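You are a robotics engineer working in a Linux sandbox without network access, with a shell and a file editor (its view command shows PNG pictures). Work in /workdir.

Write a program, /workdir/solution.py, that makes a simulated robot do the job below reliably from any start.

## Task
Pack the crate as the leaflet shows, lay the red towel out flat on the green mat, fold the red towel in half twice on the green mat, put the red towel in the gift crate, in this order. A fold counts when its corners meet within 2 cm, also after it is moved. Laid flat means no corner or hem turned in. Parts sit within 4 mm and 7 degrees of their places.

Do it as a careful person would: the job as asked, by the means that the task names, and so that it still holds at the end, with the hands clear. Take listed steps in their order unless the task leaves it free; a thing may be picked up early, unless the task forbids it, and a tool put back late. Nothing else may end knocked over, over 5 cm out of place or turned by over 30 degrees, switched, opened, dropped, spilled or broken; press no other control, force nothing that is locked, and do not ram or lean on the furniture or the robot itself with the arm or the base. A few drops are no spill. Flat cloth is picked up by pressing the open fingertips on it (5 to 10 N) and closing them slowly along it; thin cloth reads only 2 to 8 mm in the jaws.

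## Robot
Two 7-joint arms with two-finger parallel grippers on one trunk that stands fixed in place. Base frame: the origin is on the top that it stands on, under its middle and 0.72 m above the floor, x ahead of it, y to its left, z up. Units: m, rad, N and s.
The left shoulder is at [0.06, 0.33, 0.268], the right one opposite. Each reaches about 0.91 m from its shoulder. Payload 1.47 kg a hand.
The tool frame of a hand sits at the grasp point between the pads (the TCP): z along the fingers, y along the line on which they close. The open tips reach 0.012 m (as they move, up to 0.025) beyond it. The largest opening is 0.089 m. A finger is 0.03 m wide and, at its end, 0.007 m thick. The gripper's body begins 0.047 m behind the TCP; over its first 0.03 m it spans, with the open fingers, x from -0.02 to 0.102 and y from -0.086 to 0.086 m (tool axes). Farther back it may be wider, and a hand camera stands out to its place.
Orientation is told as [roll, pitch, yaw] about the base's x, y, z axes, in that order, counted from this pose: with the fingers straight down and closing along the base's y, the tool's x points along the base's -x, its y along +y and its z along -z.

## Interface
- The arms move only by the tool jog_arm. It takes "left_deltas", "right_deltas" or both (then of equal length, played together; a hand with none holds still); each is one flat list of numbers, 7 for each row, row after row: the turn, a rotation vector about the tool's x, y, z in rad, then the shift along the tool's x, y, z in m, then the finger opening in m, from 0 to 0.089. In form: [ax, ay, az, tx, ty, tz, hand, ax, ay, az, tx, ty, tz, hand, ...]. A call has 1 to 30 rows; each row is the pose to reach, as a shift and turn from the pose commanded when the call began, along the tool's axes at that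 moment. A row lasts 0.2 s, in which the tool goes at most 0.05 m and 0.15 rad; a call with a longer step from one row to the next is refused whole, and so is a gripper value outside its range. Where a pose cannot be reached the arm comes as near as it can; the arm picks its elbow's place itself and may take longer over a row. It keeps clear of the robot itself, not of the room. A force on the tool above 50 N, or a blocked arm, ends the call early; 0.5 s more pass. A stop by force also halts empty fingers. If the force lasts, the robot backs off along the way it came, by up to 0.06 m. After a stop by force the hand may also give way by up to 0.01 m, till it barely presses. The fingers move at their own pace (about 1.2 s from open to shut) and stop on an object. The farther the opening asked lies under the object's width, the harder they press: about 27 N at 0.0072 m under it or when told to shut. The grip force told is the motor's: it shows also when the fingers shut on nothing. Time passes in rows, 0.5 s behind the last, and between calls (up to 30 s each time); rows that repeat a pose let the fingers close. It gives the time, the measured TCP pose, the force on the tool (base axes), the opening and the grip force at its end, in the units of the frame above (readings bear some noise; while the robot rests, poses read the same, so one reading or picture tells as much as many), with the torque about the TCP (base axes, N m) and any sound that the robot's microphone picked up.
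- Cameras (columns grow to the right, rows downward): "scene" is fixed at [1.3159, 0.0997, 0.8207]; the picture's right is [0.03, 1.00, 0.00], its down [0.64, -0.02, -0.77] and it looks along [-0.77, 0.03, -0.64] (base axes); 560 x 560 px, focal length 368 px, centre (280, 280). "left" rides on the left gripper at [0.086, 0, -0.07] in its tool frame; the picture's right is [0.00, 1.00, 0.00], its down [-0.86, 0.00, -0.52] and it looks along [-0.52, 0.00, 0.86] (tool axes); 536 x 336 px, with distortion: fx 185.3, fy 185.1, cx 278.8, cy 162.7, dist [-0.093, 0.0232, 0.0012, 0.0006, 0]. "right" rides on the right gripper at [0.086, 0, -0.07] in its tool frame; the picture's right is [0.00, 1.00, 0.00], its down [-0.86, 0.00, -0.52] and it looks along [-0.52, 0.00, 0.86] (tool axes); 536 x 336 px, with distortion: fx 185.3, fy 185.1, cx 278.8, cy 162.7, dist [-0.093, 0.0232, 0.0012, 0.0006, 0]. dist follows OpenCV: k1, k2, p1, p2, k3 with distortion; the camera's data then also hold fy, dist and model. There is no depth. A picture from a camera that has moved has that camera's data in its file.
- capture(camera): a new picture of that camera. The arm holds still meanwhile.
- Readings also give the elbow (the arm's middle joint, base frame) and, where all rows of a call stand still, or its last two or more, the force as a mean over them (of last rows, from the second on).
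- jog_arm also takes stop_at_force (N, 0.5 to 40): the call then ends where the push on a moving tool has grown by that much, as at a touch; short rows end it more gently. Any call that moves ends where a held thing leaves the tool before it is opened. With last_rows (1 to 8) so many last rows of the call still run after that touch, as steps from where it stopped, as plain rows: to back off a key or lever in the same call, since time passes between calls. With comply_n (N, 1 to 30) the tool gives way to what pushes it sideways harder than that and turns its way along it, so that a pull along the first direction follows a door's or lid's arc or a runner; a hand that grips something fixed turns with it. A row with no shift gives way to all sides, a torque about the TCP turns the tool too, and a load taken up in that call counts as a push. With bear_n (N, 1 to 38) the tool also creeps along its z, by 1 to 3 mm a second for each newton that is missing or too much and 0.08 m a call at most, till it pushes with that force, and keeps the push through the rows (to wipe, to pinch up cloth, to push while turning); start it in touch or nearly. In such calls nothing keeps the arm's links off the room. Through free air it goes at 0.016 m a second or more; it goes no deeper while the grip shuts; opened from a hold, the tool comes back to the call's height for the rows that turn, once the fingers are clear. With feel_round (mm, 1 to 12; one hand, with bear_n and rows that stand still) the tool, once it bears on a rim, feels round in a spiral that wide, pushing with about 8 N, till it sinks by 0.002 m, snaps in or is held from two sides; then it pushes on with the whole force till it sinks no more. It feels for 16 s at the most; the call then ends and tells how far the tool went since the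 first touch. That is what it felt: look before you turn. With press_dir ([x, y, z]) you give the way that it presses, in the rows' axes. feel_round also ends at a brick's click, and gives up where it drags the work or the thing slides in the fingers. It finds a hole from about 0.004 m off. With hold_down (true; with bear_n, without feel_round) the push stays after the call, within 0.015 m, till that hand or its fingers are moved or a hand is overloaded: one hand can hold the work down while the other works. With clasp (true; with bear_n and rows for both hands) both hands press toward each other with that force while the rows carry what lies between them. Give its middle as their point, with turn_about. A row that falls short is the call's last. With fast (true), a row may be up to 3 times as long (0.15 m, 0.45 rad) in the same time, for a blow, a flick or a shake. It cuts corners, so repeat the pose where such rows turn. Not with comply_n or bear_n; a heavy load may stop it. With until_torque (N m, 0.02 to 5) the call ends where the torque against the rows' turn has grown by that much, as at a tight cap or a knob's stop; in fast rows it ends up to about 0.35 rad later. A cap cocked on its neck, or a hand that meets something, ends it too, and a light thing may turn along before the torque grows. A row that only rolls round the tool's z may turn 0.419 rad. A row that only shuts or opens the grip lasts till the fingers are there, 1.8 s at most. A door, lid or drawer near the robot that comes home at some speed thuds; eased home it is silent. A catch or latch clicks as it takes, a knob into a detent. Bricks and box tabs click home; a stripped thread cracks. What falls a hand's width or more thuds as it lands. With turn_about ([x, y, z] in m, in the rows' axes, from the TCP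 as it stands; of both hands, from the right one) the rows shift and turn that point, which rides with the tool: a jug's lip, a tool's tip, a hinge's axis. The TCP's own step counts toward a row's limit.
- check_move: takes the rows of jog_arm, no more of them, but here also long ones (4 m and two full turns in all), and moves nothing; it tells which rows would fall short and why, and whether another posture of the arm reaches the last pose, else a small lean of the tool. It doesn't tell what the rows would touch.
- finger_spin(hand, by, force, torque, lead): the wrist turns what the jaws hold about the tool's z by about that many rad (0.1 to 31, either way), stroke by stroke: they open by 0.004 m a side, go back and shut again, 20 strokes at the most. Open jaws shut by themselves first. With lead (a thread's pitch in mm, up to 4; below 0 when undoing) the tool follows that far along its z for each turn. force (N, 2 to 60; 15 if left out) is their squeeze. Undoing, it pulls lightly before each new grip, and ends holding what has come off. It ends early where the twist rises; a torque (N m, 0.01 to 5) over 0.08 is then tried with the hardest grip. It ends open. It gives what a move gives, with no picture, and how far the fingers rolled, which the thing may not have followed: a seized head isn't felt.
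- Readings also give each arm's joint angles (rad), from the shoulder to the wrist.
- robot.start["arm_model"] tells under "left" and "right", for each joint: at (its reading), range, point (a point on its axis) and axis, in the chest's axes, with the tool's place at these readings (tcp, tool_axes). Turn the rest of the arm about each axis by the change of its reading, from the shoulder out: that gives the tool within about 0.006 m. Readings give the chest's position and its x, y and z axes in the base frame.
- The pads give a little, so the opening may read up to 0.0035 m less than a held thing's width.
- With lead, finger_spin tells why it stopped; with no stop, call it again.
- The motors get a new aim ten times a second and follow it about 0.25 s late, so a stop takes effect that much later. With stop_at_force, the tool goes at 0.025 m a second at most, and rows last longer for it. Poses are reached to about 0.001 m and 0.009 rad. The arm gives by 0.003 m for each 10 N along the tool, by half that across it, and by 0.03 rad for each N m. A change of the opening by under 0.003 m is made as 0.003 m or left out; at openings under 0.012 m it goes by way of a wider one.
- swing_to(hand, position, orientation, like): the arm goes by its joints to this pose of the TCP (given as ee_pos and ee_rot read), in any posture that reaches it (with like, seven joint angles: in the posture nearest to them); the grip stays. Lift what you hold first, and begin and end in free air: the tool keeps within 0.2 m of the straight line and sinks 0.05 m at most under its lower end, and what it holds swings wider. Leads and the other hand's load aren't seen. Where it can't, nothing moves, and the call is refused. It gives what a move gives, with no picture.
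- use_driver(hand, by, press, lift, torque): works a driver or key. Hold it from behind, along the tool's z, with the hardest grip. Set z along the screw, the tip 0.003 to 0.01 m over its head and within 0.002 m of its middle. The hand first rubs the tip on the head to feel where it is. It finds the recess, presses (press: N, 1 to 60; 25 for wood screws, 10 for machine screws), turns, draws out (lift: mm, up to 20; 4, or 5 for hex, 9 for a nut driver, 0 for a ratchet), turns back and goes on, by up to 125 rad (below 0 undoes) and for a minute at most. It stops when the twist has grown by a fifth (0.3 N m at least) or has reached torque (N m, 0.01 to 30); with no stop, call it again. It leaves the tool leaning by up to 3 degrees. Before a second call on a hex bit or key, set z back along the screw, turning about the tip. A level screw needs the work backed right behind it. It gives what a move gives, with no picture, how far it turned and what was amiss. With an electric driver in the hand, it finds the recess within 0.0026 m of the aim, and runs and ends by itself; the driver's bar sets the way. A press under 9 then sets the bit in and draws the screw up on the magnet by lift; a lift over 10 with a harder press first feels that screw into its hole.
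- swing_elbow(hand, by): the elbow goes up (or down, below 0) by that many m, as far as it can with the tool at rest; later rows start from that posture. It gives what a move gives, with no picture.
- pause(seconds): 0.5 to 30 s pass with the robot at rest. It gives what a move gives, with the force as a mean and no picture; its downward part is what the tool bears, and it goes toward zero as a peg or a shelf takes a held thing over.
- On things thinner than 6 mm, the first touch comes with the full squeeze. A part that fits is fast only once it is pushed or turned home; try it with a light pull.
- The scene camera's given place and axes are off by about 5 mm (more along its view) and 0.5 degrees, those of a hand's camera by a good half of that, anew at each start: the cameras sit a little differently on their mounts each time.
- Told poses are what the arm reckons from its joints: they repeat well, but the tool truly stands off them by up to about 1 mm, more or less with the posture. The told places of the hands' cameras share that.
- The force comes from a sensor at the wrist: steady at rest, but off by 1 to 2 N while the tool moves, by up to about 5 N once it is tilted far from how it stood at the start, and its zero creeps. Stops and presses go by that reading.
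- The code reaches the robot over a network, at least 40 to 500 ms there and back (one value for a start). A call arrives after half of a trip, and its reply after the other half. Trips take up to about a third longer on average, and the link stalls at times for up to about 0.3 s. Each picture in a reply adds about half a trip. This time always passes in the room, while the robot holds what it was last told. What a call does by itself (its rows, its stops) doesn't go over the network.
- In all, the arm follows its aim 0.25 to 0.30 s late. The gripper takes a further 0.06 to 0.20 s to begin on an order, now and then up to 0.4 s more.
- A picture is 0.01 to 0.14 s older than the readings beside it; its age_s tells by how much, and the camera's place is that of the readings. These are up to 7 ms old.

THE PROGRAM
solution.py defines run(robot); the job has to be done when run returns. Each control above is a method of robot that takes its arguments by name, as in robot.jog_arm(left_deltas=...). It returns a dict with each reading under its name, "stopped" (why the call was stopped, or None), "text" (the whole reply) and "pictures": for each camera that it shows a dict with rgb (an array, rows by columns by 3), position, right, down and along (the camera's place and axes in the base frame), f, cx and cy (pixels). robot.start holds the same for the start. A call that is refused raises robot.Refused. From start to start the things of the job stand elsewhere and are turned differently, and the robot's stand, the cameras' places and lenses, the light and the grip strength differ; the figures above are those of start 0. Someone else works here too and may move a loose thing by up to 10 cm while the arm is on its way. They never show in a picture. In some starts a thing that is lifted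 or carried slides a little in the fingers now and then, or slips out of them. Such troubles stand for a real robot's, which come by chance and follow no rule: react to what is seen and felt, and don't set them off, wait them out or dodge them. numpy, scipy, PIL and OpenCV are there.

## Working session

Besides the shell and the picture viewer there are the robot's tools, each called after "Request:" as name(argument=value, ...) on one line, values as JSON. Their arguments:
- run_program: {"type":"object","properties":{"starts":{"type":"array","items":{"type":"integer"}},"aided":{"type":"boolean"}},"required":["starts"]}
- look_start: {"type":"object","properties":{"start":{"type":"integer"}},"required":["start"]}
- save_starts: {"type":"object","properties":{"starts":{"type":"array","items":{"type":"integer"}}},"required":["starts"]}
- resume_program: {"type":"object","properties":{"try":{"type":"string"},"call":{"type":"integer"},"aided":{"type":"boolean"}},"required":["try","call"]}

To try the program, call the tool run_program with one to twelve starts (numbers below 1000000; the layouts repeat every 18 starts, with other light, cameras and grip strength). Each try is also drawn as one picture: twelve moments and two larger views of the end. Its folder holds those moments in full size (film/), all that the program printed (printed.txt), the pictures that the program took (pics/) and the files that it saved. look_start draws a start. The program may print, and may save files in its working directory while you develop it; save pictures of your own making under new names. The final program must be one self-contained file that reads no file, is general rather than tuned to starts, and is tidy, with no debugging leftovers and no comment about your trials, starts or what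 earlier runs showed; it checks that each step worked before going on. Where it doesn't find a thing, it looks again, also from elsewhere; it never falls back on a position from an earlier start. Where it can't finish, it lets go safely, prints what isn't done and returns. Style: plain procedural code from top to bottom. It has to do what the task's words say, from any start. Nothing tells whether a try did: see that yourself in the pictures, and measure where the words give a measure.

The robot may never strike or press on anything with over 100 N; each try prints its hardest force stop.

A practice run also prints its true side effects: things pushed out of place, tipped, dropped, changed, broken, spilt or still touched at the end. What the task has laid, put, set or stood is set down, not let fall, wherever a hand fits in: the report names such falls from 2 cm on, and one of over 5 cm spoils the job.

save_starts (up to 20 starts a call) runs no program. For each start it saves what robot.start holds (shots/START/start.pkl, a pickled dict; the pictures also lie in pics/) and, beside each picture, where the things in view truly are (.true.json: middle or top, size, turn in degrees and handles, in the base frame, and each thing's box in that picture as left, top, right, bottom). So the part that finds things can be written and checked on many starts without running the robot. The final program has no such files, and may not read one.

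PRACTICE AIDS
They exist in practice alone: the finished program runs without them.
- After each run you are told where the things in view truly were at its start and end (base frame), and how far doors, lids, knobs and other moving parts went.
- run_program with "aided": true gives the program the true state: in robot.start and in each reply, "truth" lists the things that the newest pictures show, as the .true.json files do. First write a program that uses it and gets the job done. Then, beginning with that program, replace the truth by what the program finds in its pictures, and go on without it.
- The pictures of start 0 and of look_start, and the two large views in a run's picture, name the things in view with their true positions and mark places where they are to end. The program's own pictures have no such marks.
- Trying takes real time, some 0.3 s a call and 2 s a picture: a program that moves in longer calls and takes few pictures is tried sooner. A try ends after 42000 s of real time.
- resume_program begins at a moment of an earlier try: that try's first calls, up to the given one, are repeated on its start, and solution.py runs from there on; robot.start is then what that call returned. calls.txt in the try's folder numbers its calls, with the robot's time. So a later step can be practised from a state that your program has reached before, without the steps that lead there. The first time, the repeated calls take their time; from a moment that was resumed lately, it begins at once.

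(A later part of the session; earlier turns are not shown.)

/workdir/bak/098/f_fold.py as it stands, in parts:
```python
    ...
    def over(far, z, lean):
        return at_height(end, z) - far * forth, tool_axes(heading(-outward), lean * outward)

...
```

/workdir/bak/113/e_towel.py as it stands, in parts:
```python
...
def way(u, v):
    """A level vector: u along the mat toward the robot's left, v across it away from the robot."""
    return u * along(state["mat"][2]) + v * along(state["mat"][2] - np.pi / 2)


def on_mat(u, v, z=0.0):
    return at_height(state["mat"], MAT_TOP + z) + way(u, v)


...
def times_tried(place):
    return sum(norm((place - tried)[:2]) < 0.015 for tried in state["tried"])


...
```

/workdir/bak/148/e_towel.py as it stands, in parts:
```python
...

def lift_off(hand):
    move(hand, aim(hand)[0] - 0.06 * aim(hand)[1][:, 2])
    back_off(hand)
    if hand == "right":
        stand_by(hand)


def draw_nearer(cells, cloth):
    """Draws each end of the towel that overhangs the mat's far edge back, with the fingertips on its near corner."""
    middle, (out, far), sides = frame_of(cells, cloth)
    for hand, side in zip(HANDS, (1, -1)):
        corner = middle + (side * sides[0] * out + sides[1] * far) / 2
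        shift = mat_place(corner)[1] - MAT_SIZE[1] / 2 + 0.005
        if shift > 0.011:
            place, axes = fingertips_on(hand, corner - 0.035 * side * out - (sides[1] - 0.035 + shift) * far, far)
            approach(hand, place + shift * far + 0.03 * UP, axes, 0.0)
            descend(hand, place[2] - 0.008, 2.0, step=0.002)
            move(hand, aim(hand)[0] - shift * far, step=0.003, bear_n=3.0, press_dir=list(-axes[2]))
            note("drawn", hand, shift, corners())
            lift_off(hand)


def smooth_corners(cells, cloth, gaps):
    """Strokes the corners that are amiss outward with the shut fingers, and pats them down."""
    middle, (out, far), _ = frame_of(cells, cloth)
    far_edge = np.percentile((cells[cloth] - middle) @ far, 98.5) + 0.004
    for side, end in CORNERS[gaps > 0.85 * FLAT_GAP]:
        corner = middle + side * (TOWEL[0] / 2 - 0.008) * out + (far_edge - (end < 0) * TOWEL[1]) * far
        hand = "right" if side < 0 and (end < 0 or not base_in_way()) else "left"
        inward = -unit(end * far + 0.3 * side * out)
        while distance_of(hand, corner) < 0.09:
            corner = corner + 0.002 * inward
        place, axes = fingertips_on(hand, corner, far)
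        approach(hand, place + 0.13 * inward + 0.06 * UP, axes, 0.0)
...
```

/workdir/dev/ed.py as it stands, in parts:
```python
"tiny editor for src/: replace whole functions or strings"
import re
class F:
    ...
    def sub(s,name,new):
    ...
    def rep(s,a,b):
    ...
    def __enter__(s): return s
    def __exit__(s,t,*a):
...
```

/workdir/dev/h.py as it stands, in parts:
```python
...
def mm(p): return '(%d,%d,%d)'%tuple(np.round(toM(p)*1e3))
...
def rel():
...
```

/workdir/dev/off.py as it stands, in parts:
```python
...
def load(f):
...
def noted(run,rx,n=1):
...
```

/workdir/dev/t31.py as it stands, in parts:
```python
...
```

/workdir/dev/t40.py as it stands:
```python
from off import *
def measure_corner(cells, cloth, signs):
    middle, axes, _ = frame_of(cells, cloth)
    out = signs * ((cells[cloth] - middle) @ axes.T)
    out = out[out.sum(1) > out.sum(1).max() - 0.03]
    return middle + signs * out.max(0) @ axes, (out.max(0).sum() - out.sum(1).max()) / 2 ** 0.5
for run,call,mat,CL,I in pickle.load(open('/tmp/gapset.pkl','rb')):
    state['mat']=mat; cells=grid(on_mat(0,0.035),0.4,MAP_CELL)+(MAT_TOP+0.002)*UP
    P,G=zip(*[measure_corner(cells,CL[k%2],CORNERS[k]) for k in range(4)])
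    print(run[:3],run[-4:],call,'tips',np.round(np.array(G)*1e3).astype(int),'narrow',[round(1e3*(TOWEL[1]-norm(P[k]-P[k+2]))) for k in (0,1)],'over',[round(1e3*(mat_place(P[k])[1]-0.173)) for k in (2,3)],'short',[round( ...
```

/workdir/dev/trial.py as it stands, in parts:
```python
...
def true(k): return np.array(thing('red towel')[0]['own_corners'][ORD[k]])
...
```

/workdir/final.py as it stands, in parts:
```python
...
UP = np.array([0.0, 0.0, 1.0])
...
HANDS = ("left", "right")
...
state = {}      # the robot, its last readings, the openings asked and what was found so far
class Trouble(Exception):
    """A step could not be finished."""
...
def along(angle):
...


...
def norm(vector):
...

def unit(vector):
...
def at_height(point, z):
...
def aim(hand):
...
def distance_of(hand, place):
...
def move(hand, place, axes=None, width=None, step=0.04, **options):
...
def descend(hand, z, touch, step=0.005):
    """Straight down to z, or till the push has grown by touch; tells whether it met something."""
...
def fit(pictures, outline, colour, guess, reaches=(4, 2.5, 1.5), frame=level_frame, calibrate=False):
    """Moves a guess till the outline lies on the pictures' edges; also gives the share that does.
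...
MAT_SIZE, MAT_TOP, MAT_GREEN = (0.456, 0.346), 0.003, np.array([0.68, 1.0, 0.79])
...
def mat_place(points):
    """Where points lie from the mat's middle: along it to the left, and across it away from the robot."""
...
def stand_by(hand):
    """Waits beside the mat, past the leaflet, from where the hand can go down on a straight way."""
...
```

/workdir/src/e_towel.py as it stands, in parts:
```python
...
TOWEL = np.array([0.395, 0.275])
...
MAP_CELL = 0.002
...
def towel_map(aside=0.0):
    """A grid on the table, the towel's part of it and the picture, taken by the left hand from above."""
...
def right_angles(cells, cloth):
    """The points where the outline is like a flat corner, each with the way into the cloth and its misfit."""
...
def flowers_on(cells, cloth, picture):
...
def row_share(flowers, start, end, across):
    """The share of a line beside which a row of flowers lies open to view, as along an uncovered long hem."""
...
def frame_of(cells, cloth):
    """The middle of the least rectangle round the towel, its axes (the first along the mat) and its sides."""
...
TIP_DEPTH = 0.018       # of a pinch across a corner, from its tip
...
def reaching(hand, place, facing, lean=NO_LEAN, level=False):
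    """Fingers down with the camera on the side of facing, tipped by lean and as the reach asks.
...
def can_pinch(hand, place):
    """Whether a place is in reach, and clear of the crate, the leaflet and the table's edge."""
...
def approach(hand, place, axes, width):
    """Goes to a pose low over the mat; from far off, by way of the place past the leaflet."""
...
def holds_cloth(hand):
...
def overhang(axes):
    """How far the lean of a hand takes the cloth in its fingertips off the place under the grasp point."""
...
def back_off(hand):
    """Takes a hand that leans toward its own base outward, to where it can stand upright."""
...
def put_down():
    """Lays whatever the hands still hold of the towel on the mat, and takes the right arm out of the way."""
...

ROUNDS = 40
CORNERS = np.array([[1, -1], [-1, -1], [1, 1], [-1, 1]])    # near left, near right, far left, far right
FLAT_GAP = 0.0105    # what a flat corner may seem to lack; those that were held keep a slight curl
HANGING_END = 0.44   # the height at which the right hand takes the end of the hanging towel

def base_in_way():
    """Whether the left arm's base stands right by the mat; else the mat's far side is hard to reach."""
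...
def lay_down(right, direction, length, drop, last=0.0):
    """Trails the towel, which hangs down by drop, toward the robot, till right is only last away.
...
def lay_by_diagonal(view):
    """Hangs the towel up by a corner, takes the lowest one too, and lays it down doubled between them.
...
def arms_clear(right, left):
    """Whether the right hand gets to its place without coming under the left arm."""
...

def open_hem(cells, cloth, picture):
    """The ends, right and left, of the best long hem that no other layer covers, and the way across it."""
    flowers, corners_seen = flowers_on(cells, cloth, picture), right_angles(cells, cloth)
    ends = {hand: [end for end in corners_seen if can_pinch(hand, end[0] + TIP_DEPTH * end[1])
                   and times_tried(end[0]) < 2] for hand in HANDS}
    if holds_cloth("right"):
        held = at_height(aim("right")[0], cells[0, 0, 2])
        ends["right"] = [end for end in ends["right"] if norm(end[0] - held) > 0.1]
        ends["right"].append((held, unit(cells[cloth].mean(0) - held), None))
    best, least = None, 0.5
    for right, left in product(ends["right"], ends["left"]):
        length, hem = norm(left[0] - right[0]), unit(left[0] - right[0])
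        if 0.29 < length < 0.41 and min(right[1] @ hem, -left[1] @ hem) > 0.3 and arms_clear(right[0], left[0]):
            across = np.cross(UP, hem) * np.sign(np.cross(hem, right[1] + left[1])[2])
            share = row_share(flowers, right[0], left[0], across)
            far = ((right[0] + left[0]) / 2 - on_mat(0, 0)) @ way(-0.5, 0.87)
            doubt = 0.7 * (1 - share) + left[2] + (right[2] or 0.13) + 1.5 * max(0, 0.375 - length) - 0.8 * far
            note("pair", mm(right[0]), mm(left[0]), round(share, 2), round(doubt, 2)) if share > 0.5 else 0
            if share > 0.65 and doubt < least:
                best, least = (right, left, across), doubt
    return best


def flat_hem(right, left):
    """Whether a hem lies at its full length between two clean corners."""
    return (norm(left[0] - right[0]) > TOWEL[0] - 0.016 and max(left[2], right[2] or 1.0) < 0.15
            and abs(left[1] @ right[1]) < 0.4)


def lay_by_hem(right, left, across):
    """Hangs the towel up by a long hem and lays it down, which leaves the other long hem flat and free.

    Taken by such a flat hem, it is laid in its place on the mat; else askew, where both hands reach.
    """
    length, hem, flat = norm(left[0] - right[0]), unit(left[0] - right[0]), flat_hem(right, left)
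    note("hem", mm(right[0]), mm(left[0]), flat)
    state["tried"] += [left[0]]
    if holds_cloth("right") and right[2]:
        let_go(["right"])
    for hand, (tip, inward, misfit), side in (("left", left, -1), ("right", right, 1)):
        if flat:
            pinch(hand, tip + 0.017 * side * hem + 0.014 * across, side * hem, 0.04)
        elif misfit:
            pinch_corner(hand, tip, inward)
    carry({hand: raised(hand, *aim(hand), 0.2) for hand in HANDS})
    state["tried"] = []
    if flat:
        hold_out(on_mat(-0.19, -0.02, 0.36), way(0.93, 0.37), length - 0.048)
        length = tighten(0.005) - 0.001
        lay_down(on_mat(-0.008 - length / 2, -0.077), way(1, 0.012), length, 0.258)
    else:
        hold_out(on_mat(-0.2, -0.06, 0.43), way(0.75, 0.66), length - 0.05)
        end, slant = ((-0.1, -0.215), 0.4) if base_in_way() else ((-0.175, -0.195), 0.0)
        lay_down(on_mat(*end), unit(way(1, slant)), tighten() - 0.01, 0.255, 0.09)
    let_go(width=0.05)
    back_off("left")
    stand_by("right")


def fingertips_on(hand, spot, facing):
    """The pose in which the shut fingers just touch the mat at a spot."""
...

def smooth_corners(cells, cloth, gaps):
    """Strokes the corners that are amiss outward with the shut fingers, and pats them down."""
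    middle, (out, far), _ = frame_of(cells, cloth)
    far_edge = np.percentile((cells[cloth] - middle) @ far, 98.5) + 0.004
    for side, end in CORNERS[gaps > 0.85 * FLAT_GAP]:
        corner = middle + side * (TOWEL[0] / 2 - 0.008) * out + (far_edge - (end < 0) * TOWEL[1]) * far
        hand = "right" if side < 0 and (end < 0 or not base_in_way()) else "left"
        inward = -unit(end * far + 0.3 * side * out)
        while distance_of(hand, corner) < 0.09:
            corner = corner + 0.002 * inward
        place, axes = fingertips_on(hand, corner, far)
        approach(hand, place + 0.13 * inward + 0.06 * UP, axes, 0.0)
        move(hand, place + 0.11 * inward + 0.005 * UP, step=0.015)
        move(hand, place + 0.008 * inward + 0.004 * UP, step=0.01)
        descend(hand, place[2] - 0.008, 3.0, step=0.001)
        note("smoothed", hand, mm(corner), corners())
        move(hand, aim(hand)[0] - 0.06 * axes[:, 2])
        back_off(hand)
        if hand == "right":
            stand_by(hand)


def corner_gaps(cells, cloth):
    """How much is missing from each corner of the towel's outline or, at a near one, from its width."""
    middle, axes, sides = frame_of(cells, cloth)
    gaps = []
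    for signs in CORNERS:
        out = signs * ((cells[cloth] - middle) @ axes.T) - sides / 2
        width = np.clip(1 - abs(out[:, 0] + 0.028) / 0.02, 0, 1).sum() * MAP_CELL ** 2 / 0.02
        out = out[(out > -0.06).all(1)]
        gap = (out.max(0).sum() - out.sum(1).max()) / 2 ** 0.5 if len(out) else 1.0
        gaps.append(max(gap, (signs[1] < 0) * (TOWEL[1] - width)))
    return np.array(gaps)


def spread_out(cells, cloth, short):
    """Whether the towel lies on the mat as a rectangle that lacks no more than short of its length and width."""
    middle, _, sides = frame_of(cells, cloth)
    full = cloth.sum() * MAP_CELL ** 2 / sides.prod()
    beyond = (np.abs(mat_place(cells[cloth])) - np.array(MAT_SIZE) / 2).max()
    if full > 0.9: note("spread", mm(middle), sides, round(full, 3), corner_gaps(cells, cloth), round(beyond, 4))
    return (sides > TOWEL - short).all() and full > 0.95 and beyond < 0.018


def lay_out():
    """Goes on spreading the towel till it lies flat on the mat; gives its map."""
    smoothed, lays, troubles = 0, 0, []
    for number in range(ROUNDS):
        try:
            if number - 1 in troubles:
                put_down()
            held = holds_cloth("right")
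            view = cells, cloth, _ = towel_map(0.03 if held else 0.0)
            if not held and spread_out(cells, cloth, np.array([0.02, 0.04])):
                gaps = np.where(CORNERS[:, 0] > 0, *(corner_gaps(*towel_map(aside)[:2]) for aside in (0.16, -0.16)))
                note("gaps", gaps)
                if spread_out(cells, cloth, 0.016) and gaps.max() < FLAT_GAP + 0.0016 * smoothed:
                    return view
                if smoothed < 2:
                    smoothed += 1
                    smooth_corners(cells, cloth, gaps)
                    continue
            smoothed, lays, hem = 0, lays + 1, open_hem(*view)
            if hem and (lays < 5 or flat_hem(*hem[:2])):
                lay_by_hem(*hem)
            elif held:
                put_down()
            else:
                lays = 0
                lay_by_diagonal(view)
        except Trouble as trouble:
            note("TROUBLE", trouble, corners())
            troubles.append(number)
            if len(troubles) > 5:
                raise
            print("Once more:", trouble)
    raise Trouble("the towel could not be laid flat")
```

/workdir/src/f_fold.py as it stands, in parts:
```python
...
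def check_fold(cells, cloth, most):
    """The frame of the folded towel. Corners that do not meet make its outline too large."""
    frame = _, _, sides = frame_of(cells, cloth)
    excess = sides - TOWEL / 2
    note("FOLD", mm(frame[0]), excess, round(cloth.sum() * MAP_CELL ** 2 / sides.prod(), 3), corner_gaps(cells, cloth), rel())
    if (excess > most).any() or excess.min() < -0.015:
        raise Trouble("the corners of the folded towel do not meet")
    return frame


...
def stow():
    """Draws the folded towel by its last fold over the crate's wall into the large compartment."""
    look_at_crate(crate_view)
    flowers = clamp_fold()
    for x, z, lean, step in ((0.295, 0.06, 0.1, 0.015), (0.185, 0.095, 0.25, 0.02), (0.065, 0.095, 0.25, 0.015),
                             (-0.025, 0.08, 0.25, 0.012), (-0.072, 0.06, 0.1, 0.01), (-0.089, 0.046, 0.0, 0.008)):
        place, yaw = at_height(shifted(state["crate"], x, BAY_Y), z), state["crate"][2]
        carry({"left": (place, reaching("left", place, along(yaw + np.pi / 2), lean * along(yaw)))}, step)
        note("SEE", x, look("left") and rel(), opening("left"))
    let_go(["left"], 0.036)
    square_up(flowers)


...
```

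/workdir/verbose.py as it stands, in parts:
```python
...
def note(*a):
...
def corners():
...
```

```bash
cd /workdir && python dev/t31.py 150; for d in runs/150_*; do echo $d $(grep -B3 -m1 PACKED $d/log.txt | head -3 | tail -1 | cut -c1-60) ; done; tail -3 runs/150_start2000/calls.txt | cut -c1-200
```

```text
150:2000 D42 391h 396! g[8,5,4,4] FLAT e S[0.002 0.  ] 0.95 END 28 min 05:43
150:2001 D40 332 D41 365 318 [T:the right hand did not get] 377 354 D42 365h 395! g[12,5,1,11] s s D41 367h 389! g[12,12,8,5] s s g[12,5,6,4] FLAT e S[0. 0.] 0.94 END 78 min 06:33
150:2002 D42 377h [T:the towel could not be car] 355 405 D33 389! g[4,10,9,9] FLAT [T:the right hand cannot reac] g[34,10,10,13] s s s s g[30,7,9,8] s s g[30,7,8,8] D46 336 392 391 D40 381 394! g[20,5,6,12] s s D43 377 398 399! g[2,9,14,2] s g[2,7,14,4] s D42 END 85 min 06:40
150:2003 D44 386h 393! g[6,2,6,3] FLAT e S[0.002 0.  ] 0.96 END 31 min 05:45
150:2004 D40 339h 386 394! g[6,16,7,4] s D42 357 [T:the right hand cannot reac] 364 381 389! g[10,6,3,10] FLAT e S[ 0.  -0.002] 0.93 END 66 min 06:21
150:2005 D40 350 395 388! g[36,44,4,6] s s g[8,9,5,5] FLAT e S[ 0.024 -0.01 ] 0.93 S[ 0.004 -0.008] 0.93 END 48 min 06:02
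150:2006 D43 349 389! g[27,6,8,3] s g[5,4,9,1] FLAT e S[0.002 0.002] 0.94 END 31 min 05:46
150:2007 D32 367 [T:the right hand did not get] 339 [T:the right hand did not get] D41 378h 368 340 382 389! g[23,12,12,7] s s s g[81,12,24,8] s s s D42 380 [T:the right hand did not get] D [T:the towel could not be car] 310 D32 348 368 357 END 85 min 06:40
150:2008 D30 305 D34 D43 384h 372 390! g[7,10,8,6] FLAT e S[0.002 0.  ] 0.96 END 53 min 06:08
150:2009 D44 372h 394! 358 D35 [T:the left hand did not get ] D42 366h 397! g[6,6,4,3] FLAT e S[0.002 0.  ] 0.94 END 58 min 06:13
150:2010 D42 369h 395! g[35,34,3,7] s s g[6,3,4,4] FLAT e S[-0.002 -0.002] 0.94 END 29 min 05:44
150:2011 D39 339h 388 394! g[25,5,3,13] s s g[26,4,5,12] s s g[27,4,3,12] D43 380 394 398 392! g[14,6,2,11] s s g[9,7,2,12] FLAT e S[ 0.002 -0.006] 0.94 END 53 min 06:08
runs/150_start2000 # last check cocoa tin [1.75 0. ] 0.86 []
runs/150_start2001 # last check cocoa tin [ 2.25 -1.25] 0.85 []
runs/150_start2002 # last check cocoa tin [0. 1.] 0.86 []
runs/150_start2003 # last check cocoa tin [1. 0.75] 0.88 []
runs/150_start2004 # check cocoa tin [-0.5 0.5] 0.83 []
runs/150_start2005 # last check cocoa tin [-1.75 0.5 ] 0.86 []
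runs/150_start2006 # last check cocoa tin [ 1.75 -1.25] 0.87 []
runs/150_start2007 # last check cocoa tin [1.75 0.5 ] 0.87 []
runs/150_start2008 # last check cocoa tin [ 1. -0.5] 0.86 []
runs/150_start2009 # last check cocoa tin [ 0.75 -1.25] 0.86 []
runs/150_start2010 # last check cocoa tin [1.25 0. ] 0.85 []
runs/150_start2011 # last check cocoa tin [2.5 0.5] 0.88 []
402 819.5 s jog_arm
403 820.6 s jog_arm
404 824.1 s jog_arm
```

```bash
cd /workdir && cat > /tmp/ed26.py <<'EOF'
import sys; sys.path.insert(0,'dev')
from ed import F
with F('e_towel.py') as f:
    f.rep('''ROUNDS = 40
CORNERS = np.array([[1, -1], [-1, -1], [1, 1], [-1, 1]])    # near left, near right, far left, far right
FLAT_GAP = 0.0105    # what a flat corner may seem to lack; those that were held keep a slight curl
''','''PATIENCE = 2400.0    # seconds from the start after which the towel is not taken up again
CURLED = 0.0085      # what the tip of a corner seems to lack when it curls up
TURNED_IN = 0.0108   # and when it is turned in
TOUCH_UPS = 4
''')
    f.sub('open_hem','''
def far_tip(points, start):
    """The point of the cloth that lies farthest from start, told as a corner with a poor fit."""
    tip = points[np.argmax(np.linalg.norm(points - start, axis=1))]
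    inward = unit(points[np.linalg.norm(points - tip, axis=1) < 0.05].mean(0) - tip)
    return tip + 0.006 * inward, inward, 0.24


def open_hem(cells, cloth, picture):
    """The ends, right and left, of the best long hem that no other layer covers, and the way across it."""
    flowers, corners_seen = flowers_on(cells, cloth, picture), right_angles(cells, cloth)
    held = at_height(aim("right")[0], cells[0, 0, 2])
    if holds_cloth("right"):
        corners_seen = [end for end in corners_seen if norm(end[0] - held) > 0.1] + [far_tip(cells[cloth], held)]
    ends = {hand: [end for end in corners_seen if can_pinch(hand, end[0] + TIP_DEPTH * end[1])
                   and times_tried(end[0]) < 2] for hand in HANDS}
    if holds_cloth("right"):
        ends["right"].append((held, unit(cells[cloth].mean(0) - held), None))
    best, least = None, 0.5
    for right, left in product(ends["right"], ends["left"]):
        length, hem = norm(left[0] - right[0]), unit(left[0] - right[0])
        if 0.29 < length < 0.41 and min(right[1] @ hem, -left[1] @ hem) > 0.3 and arms_clear(right[0], left[0]):
            across = np.cross(UP, hem) * np.sign(np.cross(hem, right[1] + left[1])[2])
            hidden, full = (0.0, 0.375) if right[2] else (0.09, 0.35)     # a held end is bunched up
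            share = row_share(flowers, right[0] + hidden * hem, left[0], across)
            far = ((right[0] + left[0]) / 2 - on_mat(0, 0)) @ way(-0.5, 0.87)
            doubt = 0.7 * (1 - share) + left[2] + (right[2] or 0.13) + 1.5 * max(0, full - length) - 0.8 * far
            note("pair", mm(right[0]), mm(left[0]), round(share, 2), round(doubt, 2)) if share > 0.5 else 0
            if share > 0.65 and doubt < least:
                best, least = (right, left, across), doubt
    return best
''')
    f.sub('flat_hem','''
def flat_hem(right, left):
    """Whether a hem lies at its full length between two clean corners."""
    misfits = left[2], right[2] or 1.0
    return (norm(left[0] - right[0]) > TOWEL[0] - 0.016 and max(misfits) < 0.2 and sum(misfits) < 0.3
            and abs(left[1] @ right[1]) < 0.55)
''')
    f.rep('''    for hand, (tip, inward, misfit), side in (("left", left, -1), ("right", right, 1)):
''','''    ends = [("left", left, -1), ("right", right, 1)]
    if not flat and right[2] and right[2] < left[2] + 0.05:
        ends.reverse()      # the clean corner first: gathering the other one may draw it away
    for hand, (tip, inward, misfit), side in ends:
''')
    f.rep('lay_down(on_mat(-0.008 - length / 2, -0.077), way(1, 0.012), length, 0.258)','lay_down(on_mat(-0.006 - length / 2, -0.09), unit(way(1, 0.045)), length, 0.258)')
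    f.sub('smooth_corners','''
def lift_off(hand):
    move(hand, aim(hand)[0] - 0.06 * aim(hand)[1][:, 2])
    back_off(hand)
    if hand == "right":
        stand_by(hand)


def stroke_out(hand, corner, inward, length):
    """Strokes the cloth outward over a length, up to a corner, with the shut fingers, and pats that down."""
    while distance_of(hand, corner) < 0.09:
        corner = corner + 0.002 * inward
    place, axes = fingertips_on(hand, corner, way(0, 1))
    approach(hand, place + (length + 0.02) * inward + 0.06 * UP, axes, 0.0)
    move(hand, place + length * inward + 0.005 * UP, step=0.015)
    move(hand, place + 0.008 * inward + 0.0045 * UP, step=0.01)
    descend(hand, place[2] - 0.008, 3.0, step=0.001)
    note("smoothed", hand, mm(corner), round(length, 3), corners())
    lift_off(hand)


def draw_nearer(hand, spot, shift):
    """Draws an end of the towel toward the mat's near edge, with the shut fingers pressed on a spot."""
    forth = way(0, -1)
    shift = min(shift, mat_place(spot)[1] + (0.1 if hand == "left" and base_in_way() else 0.135))
    if shift > 0.004:
        place, axes = fingertips_on(hand, spot + shift * forth, -forth)
        approach(hand, place - shift * forth + 0.04 * UP, axes, 0.0)
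        descend(hand, place[2] - 0.008, 2.0, step=0.002)
        move(hand, aim(hand)[0] + shift * forth, step=0.003, bear_n=3.0, press_dir=list(-axes[2]))
        note("drawn", hand, mm(spot), round(shift, 3), corners())
        lift_off(hand)
''')
    f.sub('corner_gaps','''
def measure_corner(cells, cloth, signs):
    """Where the two hems at a corner of the spread towel would meet, and how much of that tip is missing."""
    middle, axes, _ = frame_of(cells, cloth)
    out = ((cells[cloth] - middle) @ axes.T) * signs
    out = out[out.sum(1) > out.sum(1).max() - 0.03]
    return middle + (out.max(0) * signs) @ axes, (out.max(0).sum() - out.sum(1).max()) / 2 ** 0.5


def faults_of(side):
    """The near and far corner at one end of the towel, what each tip lacks, its lack of width and its overhang."""
    cells, cloth, _ = towel_map(0.16 * side)
    tips, gaps = zip(*(measure_corner(cells, cloth, (side, end)) for end in (-1, 1)))
    note("gaps", side, np.round(np.r_[gaps, TOWEL[1] - norm(tips[1] - tips[0]), mat_place(tips[1])[1] - MAT_SIZE[1] / 2] * 1e3))
    return tips, gaps, TOWEL[1] - norm(tips[1] - tips[0]), mat_place(tips[1])[1] - MAT_SIZE[1] / 2


def touch_up(hand, side):
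    """Smooths one end of the spread towel; tells whether it then lies flat, and whether it did so untouched.

    A hem or tip that is turned in is stroked outward. A wave or pleat is drawn out from the near corner.
    """
    for number in range(TOUCH_UPS + 1):
        (near, far), gaps, narrow, over = faults_of(side)
        amiss = np.array(gaps) > (TURNED_IN if number else CURLED)
        if not amiss.any() and max(narrow, over) < 0.012:
            return True, number == 0
        if number == TOUCH_UPS or max(narrow, *gaps) > 0.06:
            return False, False
        across, inward = unit(far - near), way(-side, 0)
        if narrow > 0.02 and number % 2 == 0:
            stroke_out(hand, near - narrow * across + 0.008 * inward, unit(across + 0.3 * inward), 0.022 + 1.8 * narrow)
        elif max(narrow, over) >= 0.012:
            draw_nearer(hand, near + 0.012 * across + 0.02 * inward, max(narrow, 0) + max(over + 0.004, 0) + 0.003)
        else:
            if amiss[0]:
                stroke_out(hand, near + 0.008 * inward, unit(across + 0.3 * inward), 0.045)
            if amiss[1]:
                stroke_out("left" if base_in_way() else hand, far + 0.008 * inward, unit(0.3 * inward - across), 0.045)
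''')
EOF
python /tmp/ed26.py; cd dev; python t33.py 150_start2011 150_start2002 2>&1 | tail -3; cat t33.py
```

```text
from off import *
ims=[]
for run in sys.argv[1:]:
    N=noted(run,r'^# (map|gaps|smoothed)',3)
    for i,(l,call,fs) in enumerate(N):
        after=l.startswith('# map') and N[i-1][0].startswith('# smoothed')
        before=l.startswith('# gaps') and i+1<len(N) and N[i+1][0].startswith('# smoothed') and not N[i-4][0].startswith('# smoothed')
        if not (after or before): continue
        f=fs[-1] if after else fs[0]
        p=load(f); hu,hv=0.26,0.2; u=np.linspace(hu,-hu,390); v=np.linspace(hv,-hv,300)+0.02
        P=on_mat(0,0,0.002)+u[None,:,None]*way(1,0)+v[:,None,None]*way(0,1); uv=project(p,P).astype(np.float32)
        im=cv2.remap(cv2.imread(f),uv[...,0],uv[...,1],cv2.INTER_CUBIC)
        cv2.putText(im,f'{run[-4:]} {call} '+('after' if after else 'BEFORE'),(3,14),0,0.5,(255,255,0),2); ims.append(im)
ims+=[ims[0]*0]*(-len(ims)%4)
cv2.imwrite('/workdir/viz/a.png',np.vstack([np.hstack(ims[i:i+4]) for i in range(0,len(ims),4)]))
```

View /workdir/viz/a.png

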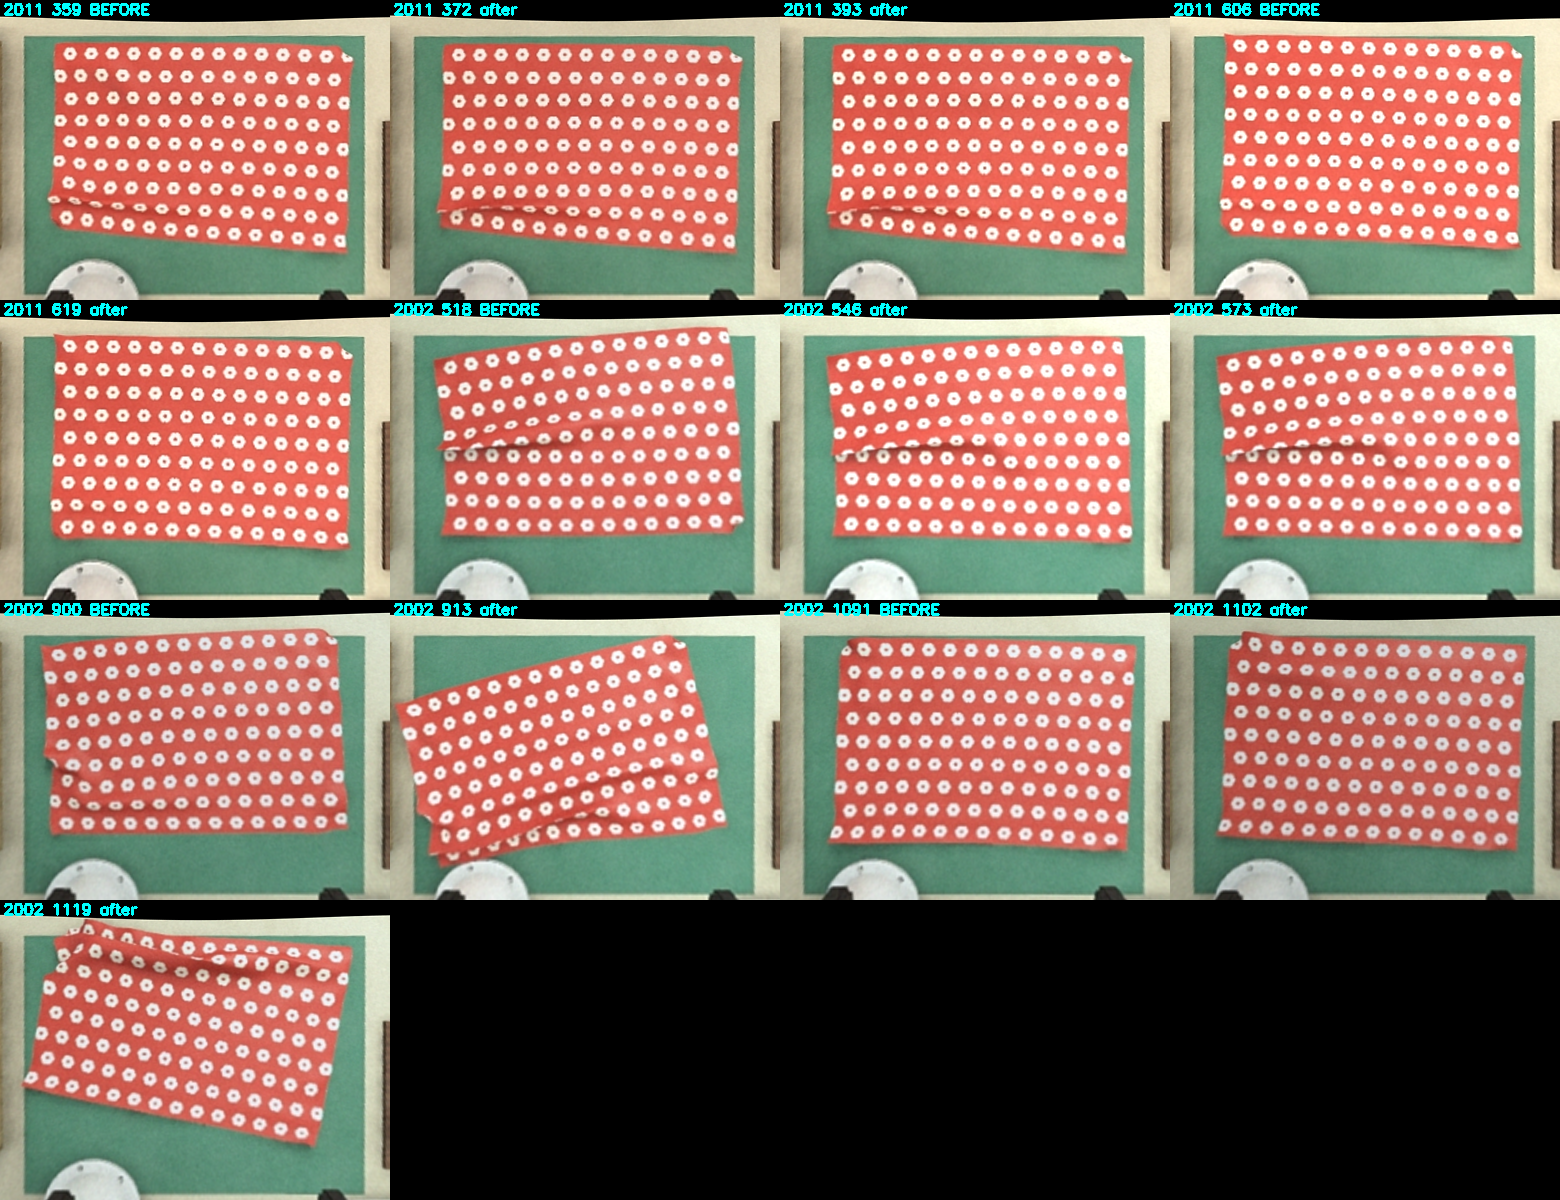

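```bash
cd /workdir && cat > /tmp/ed27.py <<'EOF'
import sys; sys.path.insert(0,'dev')
from ed import F
with F('e_towel.py') as f:
    f.rep('''CURLED = 0.0085      # what the tip of a corner seems to lack when it curls up
TURNED_IN = 0.0108   # and when it is turned in
TOUCH_UPS = 4
''','''TOUCH_UPS = 4
FLAT = np.array([0.0108, 0.0108, 0.012, 0.017])      # the faults that an end of a flat towel may seem to have
SMOOTH = np.array([0.0085, 0.0085, 0.012, 0.012])    # and those that are not worth a touch
''')
    f.sub('draw_nearer','''
def draw_along(hand, spot, shift):
    """Draws the cloth along the mat by shift, with the shut fingers pressed on a spot."""
    place, axes = fingertips_on(hand, spot + shift, way(0, 1))
    approach(hand, place - shift + 0.04 * UP, axes, 0.0)
    descend(hand, place[2] - 0.008, 2.0, step=0.002)
    move(hand, aim(hand)[0] + shift, step=0.003, bear_n=3.0, press_dir=list(-axes[2]))
    note("drawn", hand, mm(spot), mm(spot + shift), corners())
    lift_off(hand)
''')
    f.sub('faults_of','''
def measure_end(side):
    """The near and far corner at one end of the towel; what their tips and its width lack, and its overhang."""
    cells, cloth, _ = towel_map(0.16 * side)
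    (near, far), gaps = zip(*(measure_corner(cells, cloth, (side, end)) for end in (-1, 1)))
    return near, far, np.r_[gaps, TOWEL[1] - norm(far - near), mat_place(far)[1] - MAT_SIZE[1] / 2]
''')
    f.sub('touch_up','''
def touch_up(side, near, far, faults, number):
    """Smooths one end of the spread towel: what is turned in is stroked outward, a pleat is drawn apart."""
    near_hand = "left" if side > 0 else "right"
    far_hand = "left" if base_in_way() else near_hand
    across, inward, amiss, (narrow, over) = unit(far - near), way(-side, 0), faults > SMOOTH, faults[2:]
    room = mat_place(near)[1] + (0.112 if near_hand == "left" and base_in_way() else 0.145)
    if narrow > 0.02 and number % 2 == 0:
        stroke_out(near_hand, near - narrow * across + 0.008 * inward, across + 0.3 * inward, 0.022 + 1.8 * narrow)
    elif amiss[2:].any() and room > 0.008:
        shift = min(max(narrow, 0) + max(over + 0.004, 0) + 0.003, room)
        draw_along(near_hand, near + 0.012 * across + 0.02 * inward, -shift * across)
    elif amiss[2]:
        draw_along(far_hand, far - 0.015 * across + 0.025 * inward, narrow * across)
    else:
        if amiss[0]:
            stroke_out(near_hand, near + 0.008 * inward, across + 0.3 * inward, 0.045)
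        if amiss[1]:
            stroke_out(far_hand, far + 0.008 * inward, 0.3 * inward - across, 0.045)
''')
    f.sub('spread_out','''
def spread_out(cells, cloth, short, over):
    """Whether the towel lies as a rectangle that lacks no more than short, and overhangs the mat by less than over."""
    middle, _, sides = frame_of(cells, cloth)
    full = cloth.sum() * MAP_CELL ** 2 / sides.prod()
    beyond = (np.abs(mat_place(cells[cloth])) - np.array(MAT_SIZE) / 2).max()
    if full > 0.9: note("spread", mm(middle), sides, round(full, 3), round(beyond, 4))
    return (sides > TOWEL - short).all() and full > 0.95 and beyond < over
''')
    f.sub('lay_out','''
def lay_out():
    """Goes on spreading the towel till it lies flat on the mat; gives its map."""
    touched, lays, troubles, failed = 0, 0, 0, False
    while True:
        try:
            if failed:
                put_down()
            held, failed = holds_cloth("right"), False
            view = cells, cloth, _ = towel_map(0.03 if held else 0.0)
            if not held and spread_out(cells, cloth, (0.02, 0.04), 0.05):
                ends = {side: measure_end(side) for side in (1, -1)}
                amiss = [side for side in ends if (ends[side][2] > (FLAT if touched else SMOOTH)).any()]
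                note("gaps", *[np.round(ends[side][2] * 1e3).astype(int) for side in ends])
                if not amiss and spread_out(cells, cloth, 0.016, 0.018):
                    return view
                if amiss and touched < TOUCH_UPS:
                    touched += 1
                    for side in amiss:
                        touch_up(side, *ends[side], touched)
                    continue
            touched, lays, hem = 0, lays + 1, open_hem(*view)
            if state["now"]["time_s"] > PATIENCE:
                put_down()
                break
            if hem and (lays < 5 or flat_hem(*hem[:2])):
                lay_by_hem(*hem)
            elif held:
                put_down()
            else:
                lays = 0
                lay_by_diagonal(view)
        except Trouble as trouble:
            note("TROUBLE", trouble, corners())
            troubles, failed = troubles + 1, True
            if troubles > 5:
                raise
            print("Once more:", trouble)
    raise Trouble("the towel could not be laid flat")
''')
    f.rep('if narrow > 0.02 and number % 2 == 0:','if narrow > 0.02 and number % 2:')
with F('f_fold.py') as f:
    f.rep(', corner_gaps(cells, cloth), rel())',', rel())')
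    f.rep('reaching("left", place, along(yaw + np.pi / 2), lean * along(yaw)))}, step)','reaching("left", place, along(yaw + np.pi / 2), lean * along(yaw), level=True))}, step)')
EOF
python /tmp/ed27.py; grep -h "^# FOLD\|^# FLAT" runs/149_*/log.txt runs/148_*/log.txt| cut -c1-190 | head -60; cd dev; python - <<'EOF'
from off import *
for run in ('150_start2000','150_start2005'):
    noted(run,'xxx')
    for f in glob.glob(f'/workdir/shots/{int(run[-4:])%18}/pics/*scene.true.json'):
        for t in json.load(open(f))['things']:
            if 'leaf' in t['name'] or 'rack' in t['name']: print(t['name'],mm(t.get('centre',t.get('top'))),t.get('size'),t.get('yaw'))
print(pickle.load(open('/workdir/shots/0/start.pkl','rb')).keys())
EOF
```

```text
# FLAT ('(195,148,1) (-202,165,1) (-207,-112,7) (183,-110,20)', 0.99, 0.023)
# FOLD (-126,16,0) [0.0009 0.0009] 0.994 [0.1359 0.136  0.0045 0.0026] ('(-219,76,1) (-4,-5,2) (-10,-3,6) (-8,1,11)', 13, 0.024)
# FOLD (396,68,0) [ 0.0018 -0.0026] 0.999 [0.1389 0.1405 0.0044 0.0007] ('(302,137,3) (-1,-1,4) (-4,0,12) (-2,-1,15)', 12, 0.023)
# FLAT ('(187,-114,10) (-209,-109,10) (-208,165,1) (186,159,13)', 1.0, 0.016)
# FOLD (-128,14,0) [ 0.0013 -0.0006] 0.995 [0.1373 0.138  0.0038 0.0036] ('(-219,78,1) (-4,-4,3) (-7,-7,2) (-11,-1,10)', 15, 0.024)
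# FOLD (397,66,0) [ 0.0022 -0.0019] 0.999 [0.1387 0.1386 0.002  0.002 ] ('(300,131,3) (-1,-1,7) (-2,-4,8) (-3,0,13)', 10, 0.024)
# FLAT ('(178,156,1) (-204,166,1) (-207,-110,10) (186,-103,17)', 0.98, 0.02)
# FOLD (-124,17,0) [ 0.0003 -0.0002] 0.992 [0.137  0.1364 0.0037 0.0025] ('(-218,77,1) (0,-1,3) (-14,-3,5) (-10,0,11)', 15, 0.024)
# FOLD (396,66,0) [ 0.0032 -0.0026] 1.0 [0.1396 0.1404 0.0042 0.0029] ('(303,134,3) (0,0,5) (-7,0,9) (-4,0,13)', 11, 0.025)
# FLAT ('(190,-102,14) (-204,-93,1) (-196,186,6) (200,165,1)', 1.0, 0.019)
# FOLD (-124,17,0) [ 0.003  -0.0015] 0.982 [0.1377 0.1409 0.0022 0.0071] ('(-218,80,1) (-3,-8,2) (-2,-6,4) (-10,-4,6)', 12, 0.02)
# FOLD (396,63,0) [ 0.0035 -0.0012] 0.998 [0.1366 0.1395 0.0024 0.0013] ('(297,125,3) (0,-4,5) (0,-3,8) (-3,-3,14)', 12, 0.023)
# FLAT ('(193,165,1) (-203,163,1) (-203,-109,12) (191,-97,21)', 1.0, 0.024)
# FOLD (-126,14,0) [0.0007 0.0011] 0.993 [0.1369 0.1358 0.0035 0.0014] ('(-219,77,1) (1,-1,3) (-11,0,7) (-8,1,13)', 14, 0.024)
# FOLD (397,68,0) [ 0.0033 -0.0019] 0.999 [0.1382 0.1403 0.0044 0.0006] ('(306,139,3) (1,-1,5) (-7,0,12) (-6,-1,15)', 13, 0.025)
# FLAT ('(192,158,8) (-204,167,1) (-203,-109,9) (190,-100,17)', 1.0, 0.02)
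# FOLD (-125,14,0) [ 0.0008 -0.0005] 0.996 [0.1373 0.1378 0.004  0.0059] ('(-218,77,1) (-3,-3,2) (-13,-6,3) (-8,-6,14)', 16, 0.024)
# FOLD (396,66,0) [ 0.0023 -0.0028] 0.999 [0.1396 0.14   0.0032 0.0018] ('(303,138,3) (-1,0,5) (-6,-3,8) (-2,-8,18)', 17, 0.024)
# FLAT ('(187,167,1) (-210,165,1) (-206,-111,11) (190,-105,15)', 1.0, 0.018)
# FOLD (-128,16,0) [ 0.0008 -0.0002] 0.997 [0.137  0.137  0.0029 0.0078] ('(-222,75,1) (1,1,3) (-14,-9,4) (-5,-2,14)', 18, 0.026)
# FOLD (398,79,0) [ 0.0027 -0.0008] 0.997 [0.1393 0.1365 0.0027 0.0038] ('(310,154,3) (0,0,5) (-7,-5,6) (-3,-4,17)', 15, 0.03)
# FOLD (402,83,0) [ 0.0006 -0.0008] 0.996 [0.1385 0.1369 0.0037 0.003 ] ('(315,158,3) (-1,0,5) (-7,-3,6) (-1,0,17)', 14, 0.03)
# FLAT ('(184,-100,4) (-201,-112,10) (-220,159,1) (174,175,4)', 0.99, 0.013)
# FOLD (-123,15,0) [0.0018 0.0008] 0.99 [0.1371 0.1373 0.0043 0.0041] ('(-214,75,1) (-4,1,3) (-9,-5,3) (-11,1,11)', 15, 0.023)
# FOLD (391,62,0) [ 0.0029 -0.0025] 0.998 [0.1413 0.1392 0.0045 0.0014] ('(295,124,3) (-1,1,5) (-4,-4,7) (-4,1,15)', 13, 0.024)
# FLAT ('(182,171,1) (-214,160,1) (-206,-112,10) (187,-99,14)', 1.0, 0.017)
# FOLD (-121,15,0) [ 0.0023 -0.    ] 0.994 [0.1379 0.1383 0.0038 0.0065] ('(-219,76,1) (0,-1,3) (-10,-10,6) (-3,-1,11)', 15, 0.024)
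# FOLD (391,68,0) [ 0.003 -0.002] 0.997 [0.1406 0.1377 0.0023 0.0029] ('(302,141,3) (-1,-1,5) (-9,-8,9) (-6,-4,14)', 13, 0.025)
# FOLD (394,74,0) [ 0.0013 -0.0017] 0.999 [0.14   0.1371 0.0031 0.0027] ('(308,152,3) (0,0,5) (-9,-6,9) (-6,-4,14)', 13, 0.025)
# FOLD (398,79,0) [ 0.0012 -0.0014] 0.998 [0.1397 0.1368 0.0033 0.003 ] ('(315,159,3) (-1,0,5) (-10,-6,9) (-6,-4,15)', 14, 0.025)
# FLAT ('(183,172,1) (-211,163,1) (-206,-110,6) (187,-96,15)', 1.0, 0.018)
# FOLD (-120,17,0) [0.0009 0.0018] 1.0 [0.1377 0.1351 0.0054 0.0029] ('(-220,76,1) (0,-4,2) (-4,0,8) (-1,2,11)', 11, 0.018)
# FOLD (395,65,0) [-0.0007 -0.0019] 1.005 [0.139  0.1362 0.003  0.006 ] ('(300,135,3) (0,-3,5) (-6,-10,11) (26,-6,11)', 32, 0.033)
# FLAT ('(177,191,2) (-219,161,1) (-198,-110,12) (195,-85,1)', 1.0, 0.016)
# FOLD (-120,15,0) [ 0.0008 -0.0009] 0.999 [0.1379 0.1391 0.0038 0.0045] ('(-222,75,1) (1,-1,3) (-3,0,8) (2,2,10)', 9, 0.02)
# FOLD (396,66,0) [-0.0004 -0.0009] 0.999 [0.1382 0.136  0.0032 0.006 ] ('(302,139,5) (0,0,6) (-7,-10,8) (26,-6,10)', 33, 0.032)
# FLAT ('(-200,-100,22) (188,-97,13) (181,174,1) (-207,160,1)', 0.98, 0.025)
# FOLD (-120,17,0) [ 0.0003 -0.0019] 0.998 [0.1382 0.1388 0.0051 0.0063] ('(-221,75,1) (-1,-7,2) (-4,-5,7) (2,1,12)', 13, 0.03)
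# FOLD (-120,17,0) [-0.0028 -0.0024] 0.995 [0.1406 0.1369 0.0079 0.0073] ('(-221,75,1) (-1,-7,1) (-4,-6,10) (18,3,13)', 25, 0.04)
# FOLD (-118,18,0) [ 0.0011 -0.0029] 0.995 [0.1409 0.1405 0.0072 0.0063] ('(-221,75,1) (-1,-7,1) (-4,-7,10) (25,3,12)', 31, 0.039)
# FOLD (-111,18,0) [ 0.0058 -0.0029] 0.991 [0.1411 0.1398 0.0055 0.0065] ('(-218,75,1) (-1,-7,2) (-3,-10,9) (33,3,10)', 38, 0.04)
# FOLD (402,63,0) [ 0.0118 -0.0032] 0.991 [0.1422 0.1407 0.0061 0.0085] ('(295,128,3) (1,-5,5) (0,-11,17) (35,2,14)', 37, 0.032)
# FLAT ('(-201,-111,7) (175,-94,10) (190,167,3) (-206,164,1)', 0.99, 0.016)
# FOLD (-123,14,0) [ 0.0023 -0.0012] 0.997 [0.1374 0.1375 0.004  0.0075] ('(-218,77,1) (2,-8,3) (-13,-8,3) (11,-10,17)', 28, 0.027)
# FLAT ('(-195,-111,4) (187,-91,19) (190,174,1) (-206,164,3)', 0.98, 0.022)
# FOLD (-120,17,0) [ 0.0001 -0.0009] 0.998 [0.1373 0.1368 0.0064 0.0036] ('(-221,75,2) (1,-1,4) (-2,1,6) (1,3,12)', 10, 0.019)
# FOLD (-116,17,0) [-0.002  -0.0017] 0.997 [0.1433 0.1393 0.0074 0.0042] ('(-218,76,2) (1,0,4) (-1,1,6) (10,0,14)', 16, 0.032)
# FOLD (395,64,0) [-0.0007  0.001 ] 0.985 [0.1415 0.1351 0.006  0.005 ] ('(303,137,9) (-1,-1,10) (-6,-11,14) (29,-8,14)', 35, 0.039)
gift crate leaflet (-417,-291,130) [0.42, 0.193, 0.265] 132.0
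gift crate leaflet (-381,-231,133) [0.42, 0.193, 0.265] 89.0
dict_keys(['stopped', 'text', 'time_s', 'left_ee_pos', 'left_ee_rot', 'left_force', 'left_ft_torque', 'left_gripper_width', 'left_grip_force', 'left_joint angles', 'left_elbow', 'right_ee_pos', 'right_ee_rot', 'right_force', 'right_ft_torque', 'right_gripper_width', 'right_grip_force', 'right_joint angles', 'right_elbow', 'chest position', 'chest axes', 'pictures', 'arm_model'])
```

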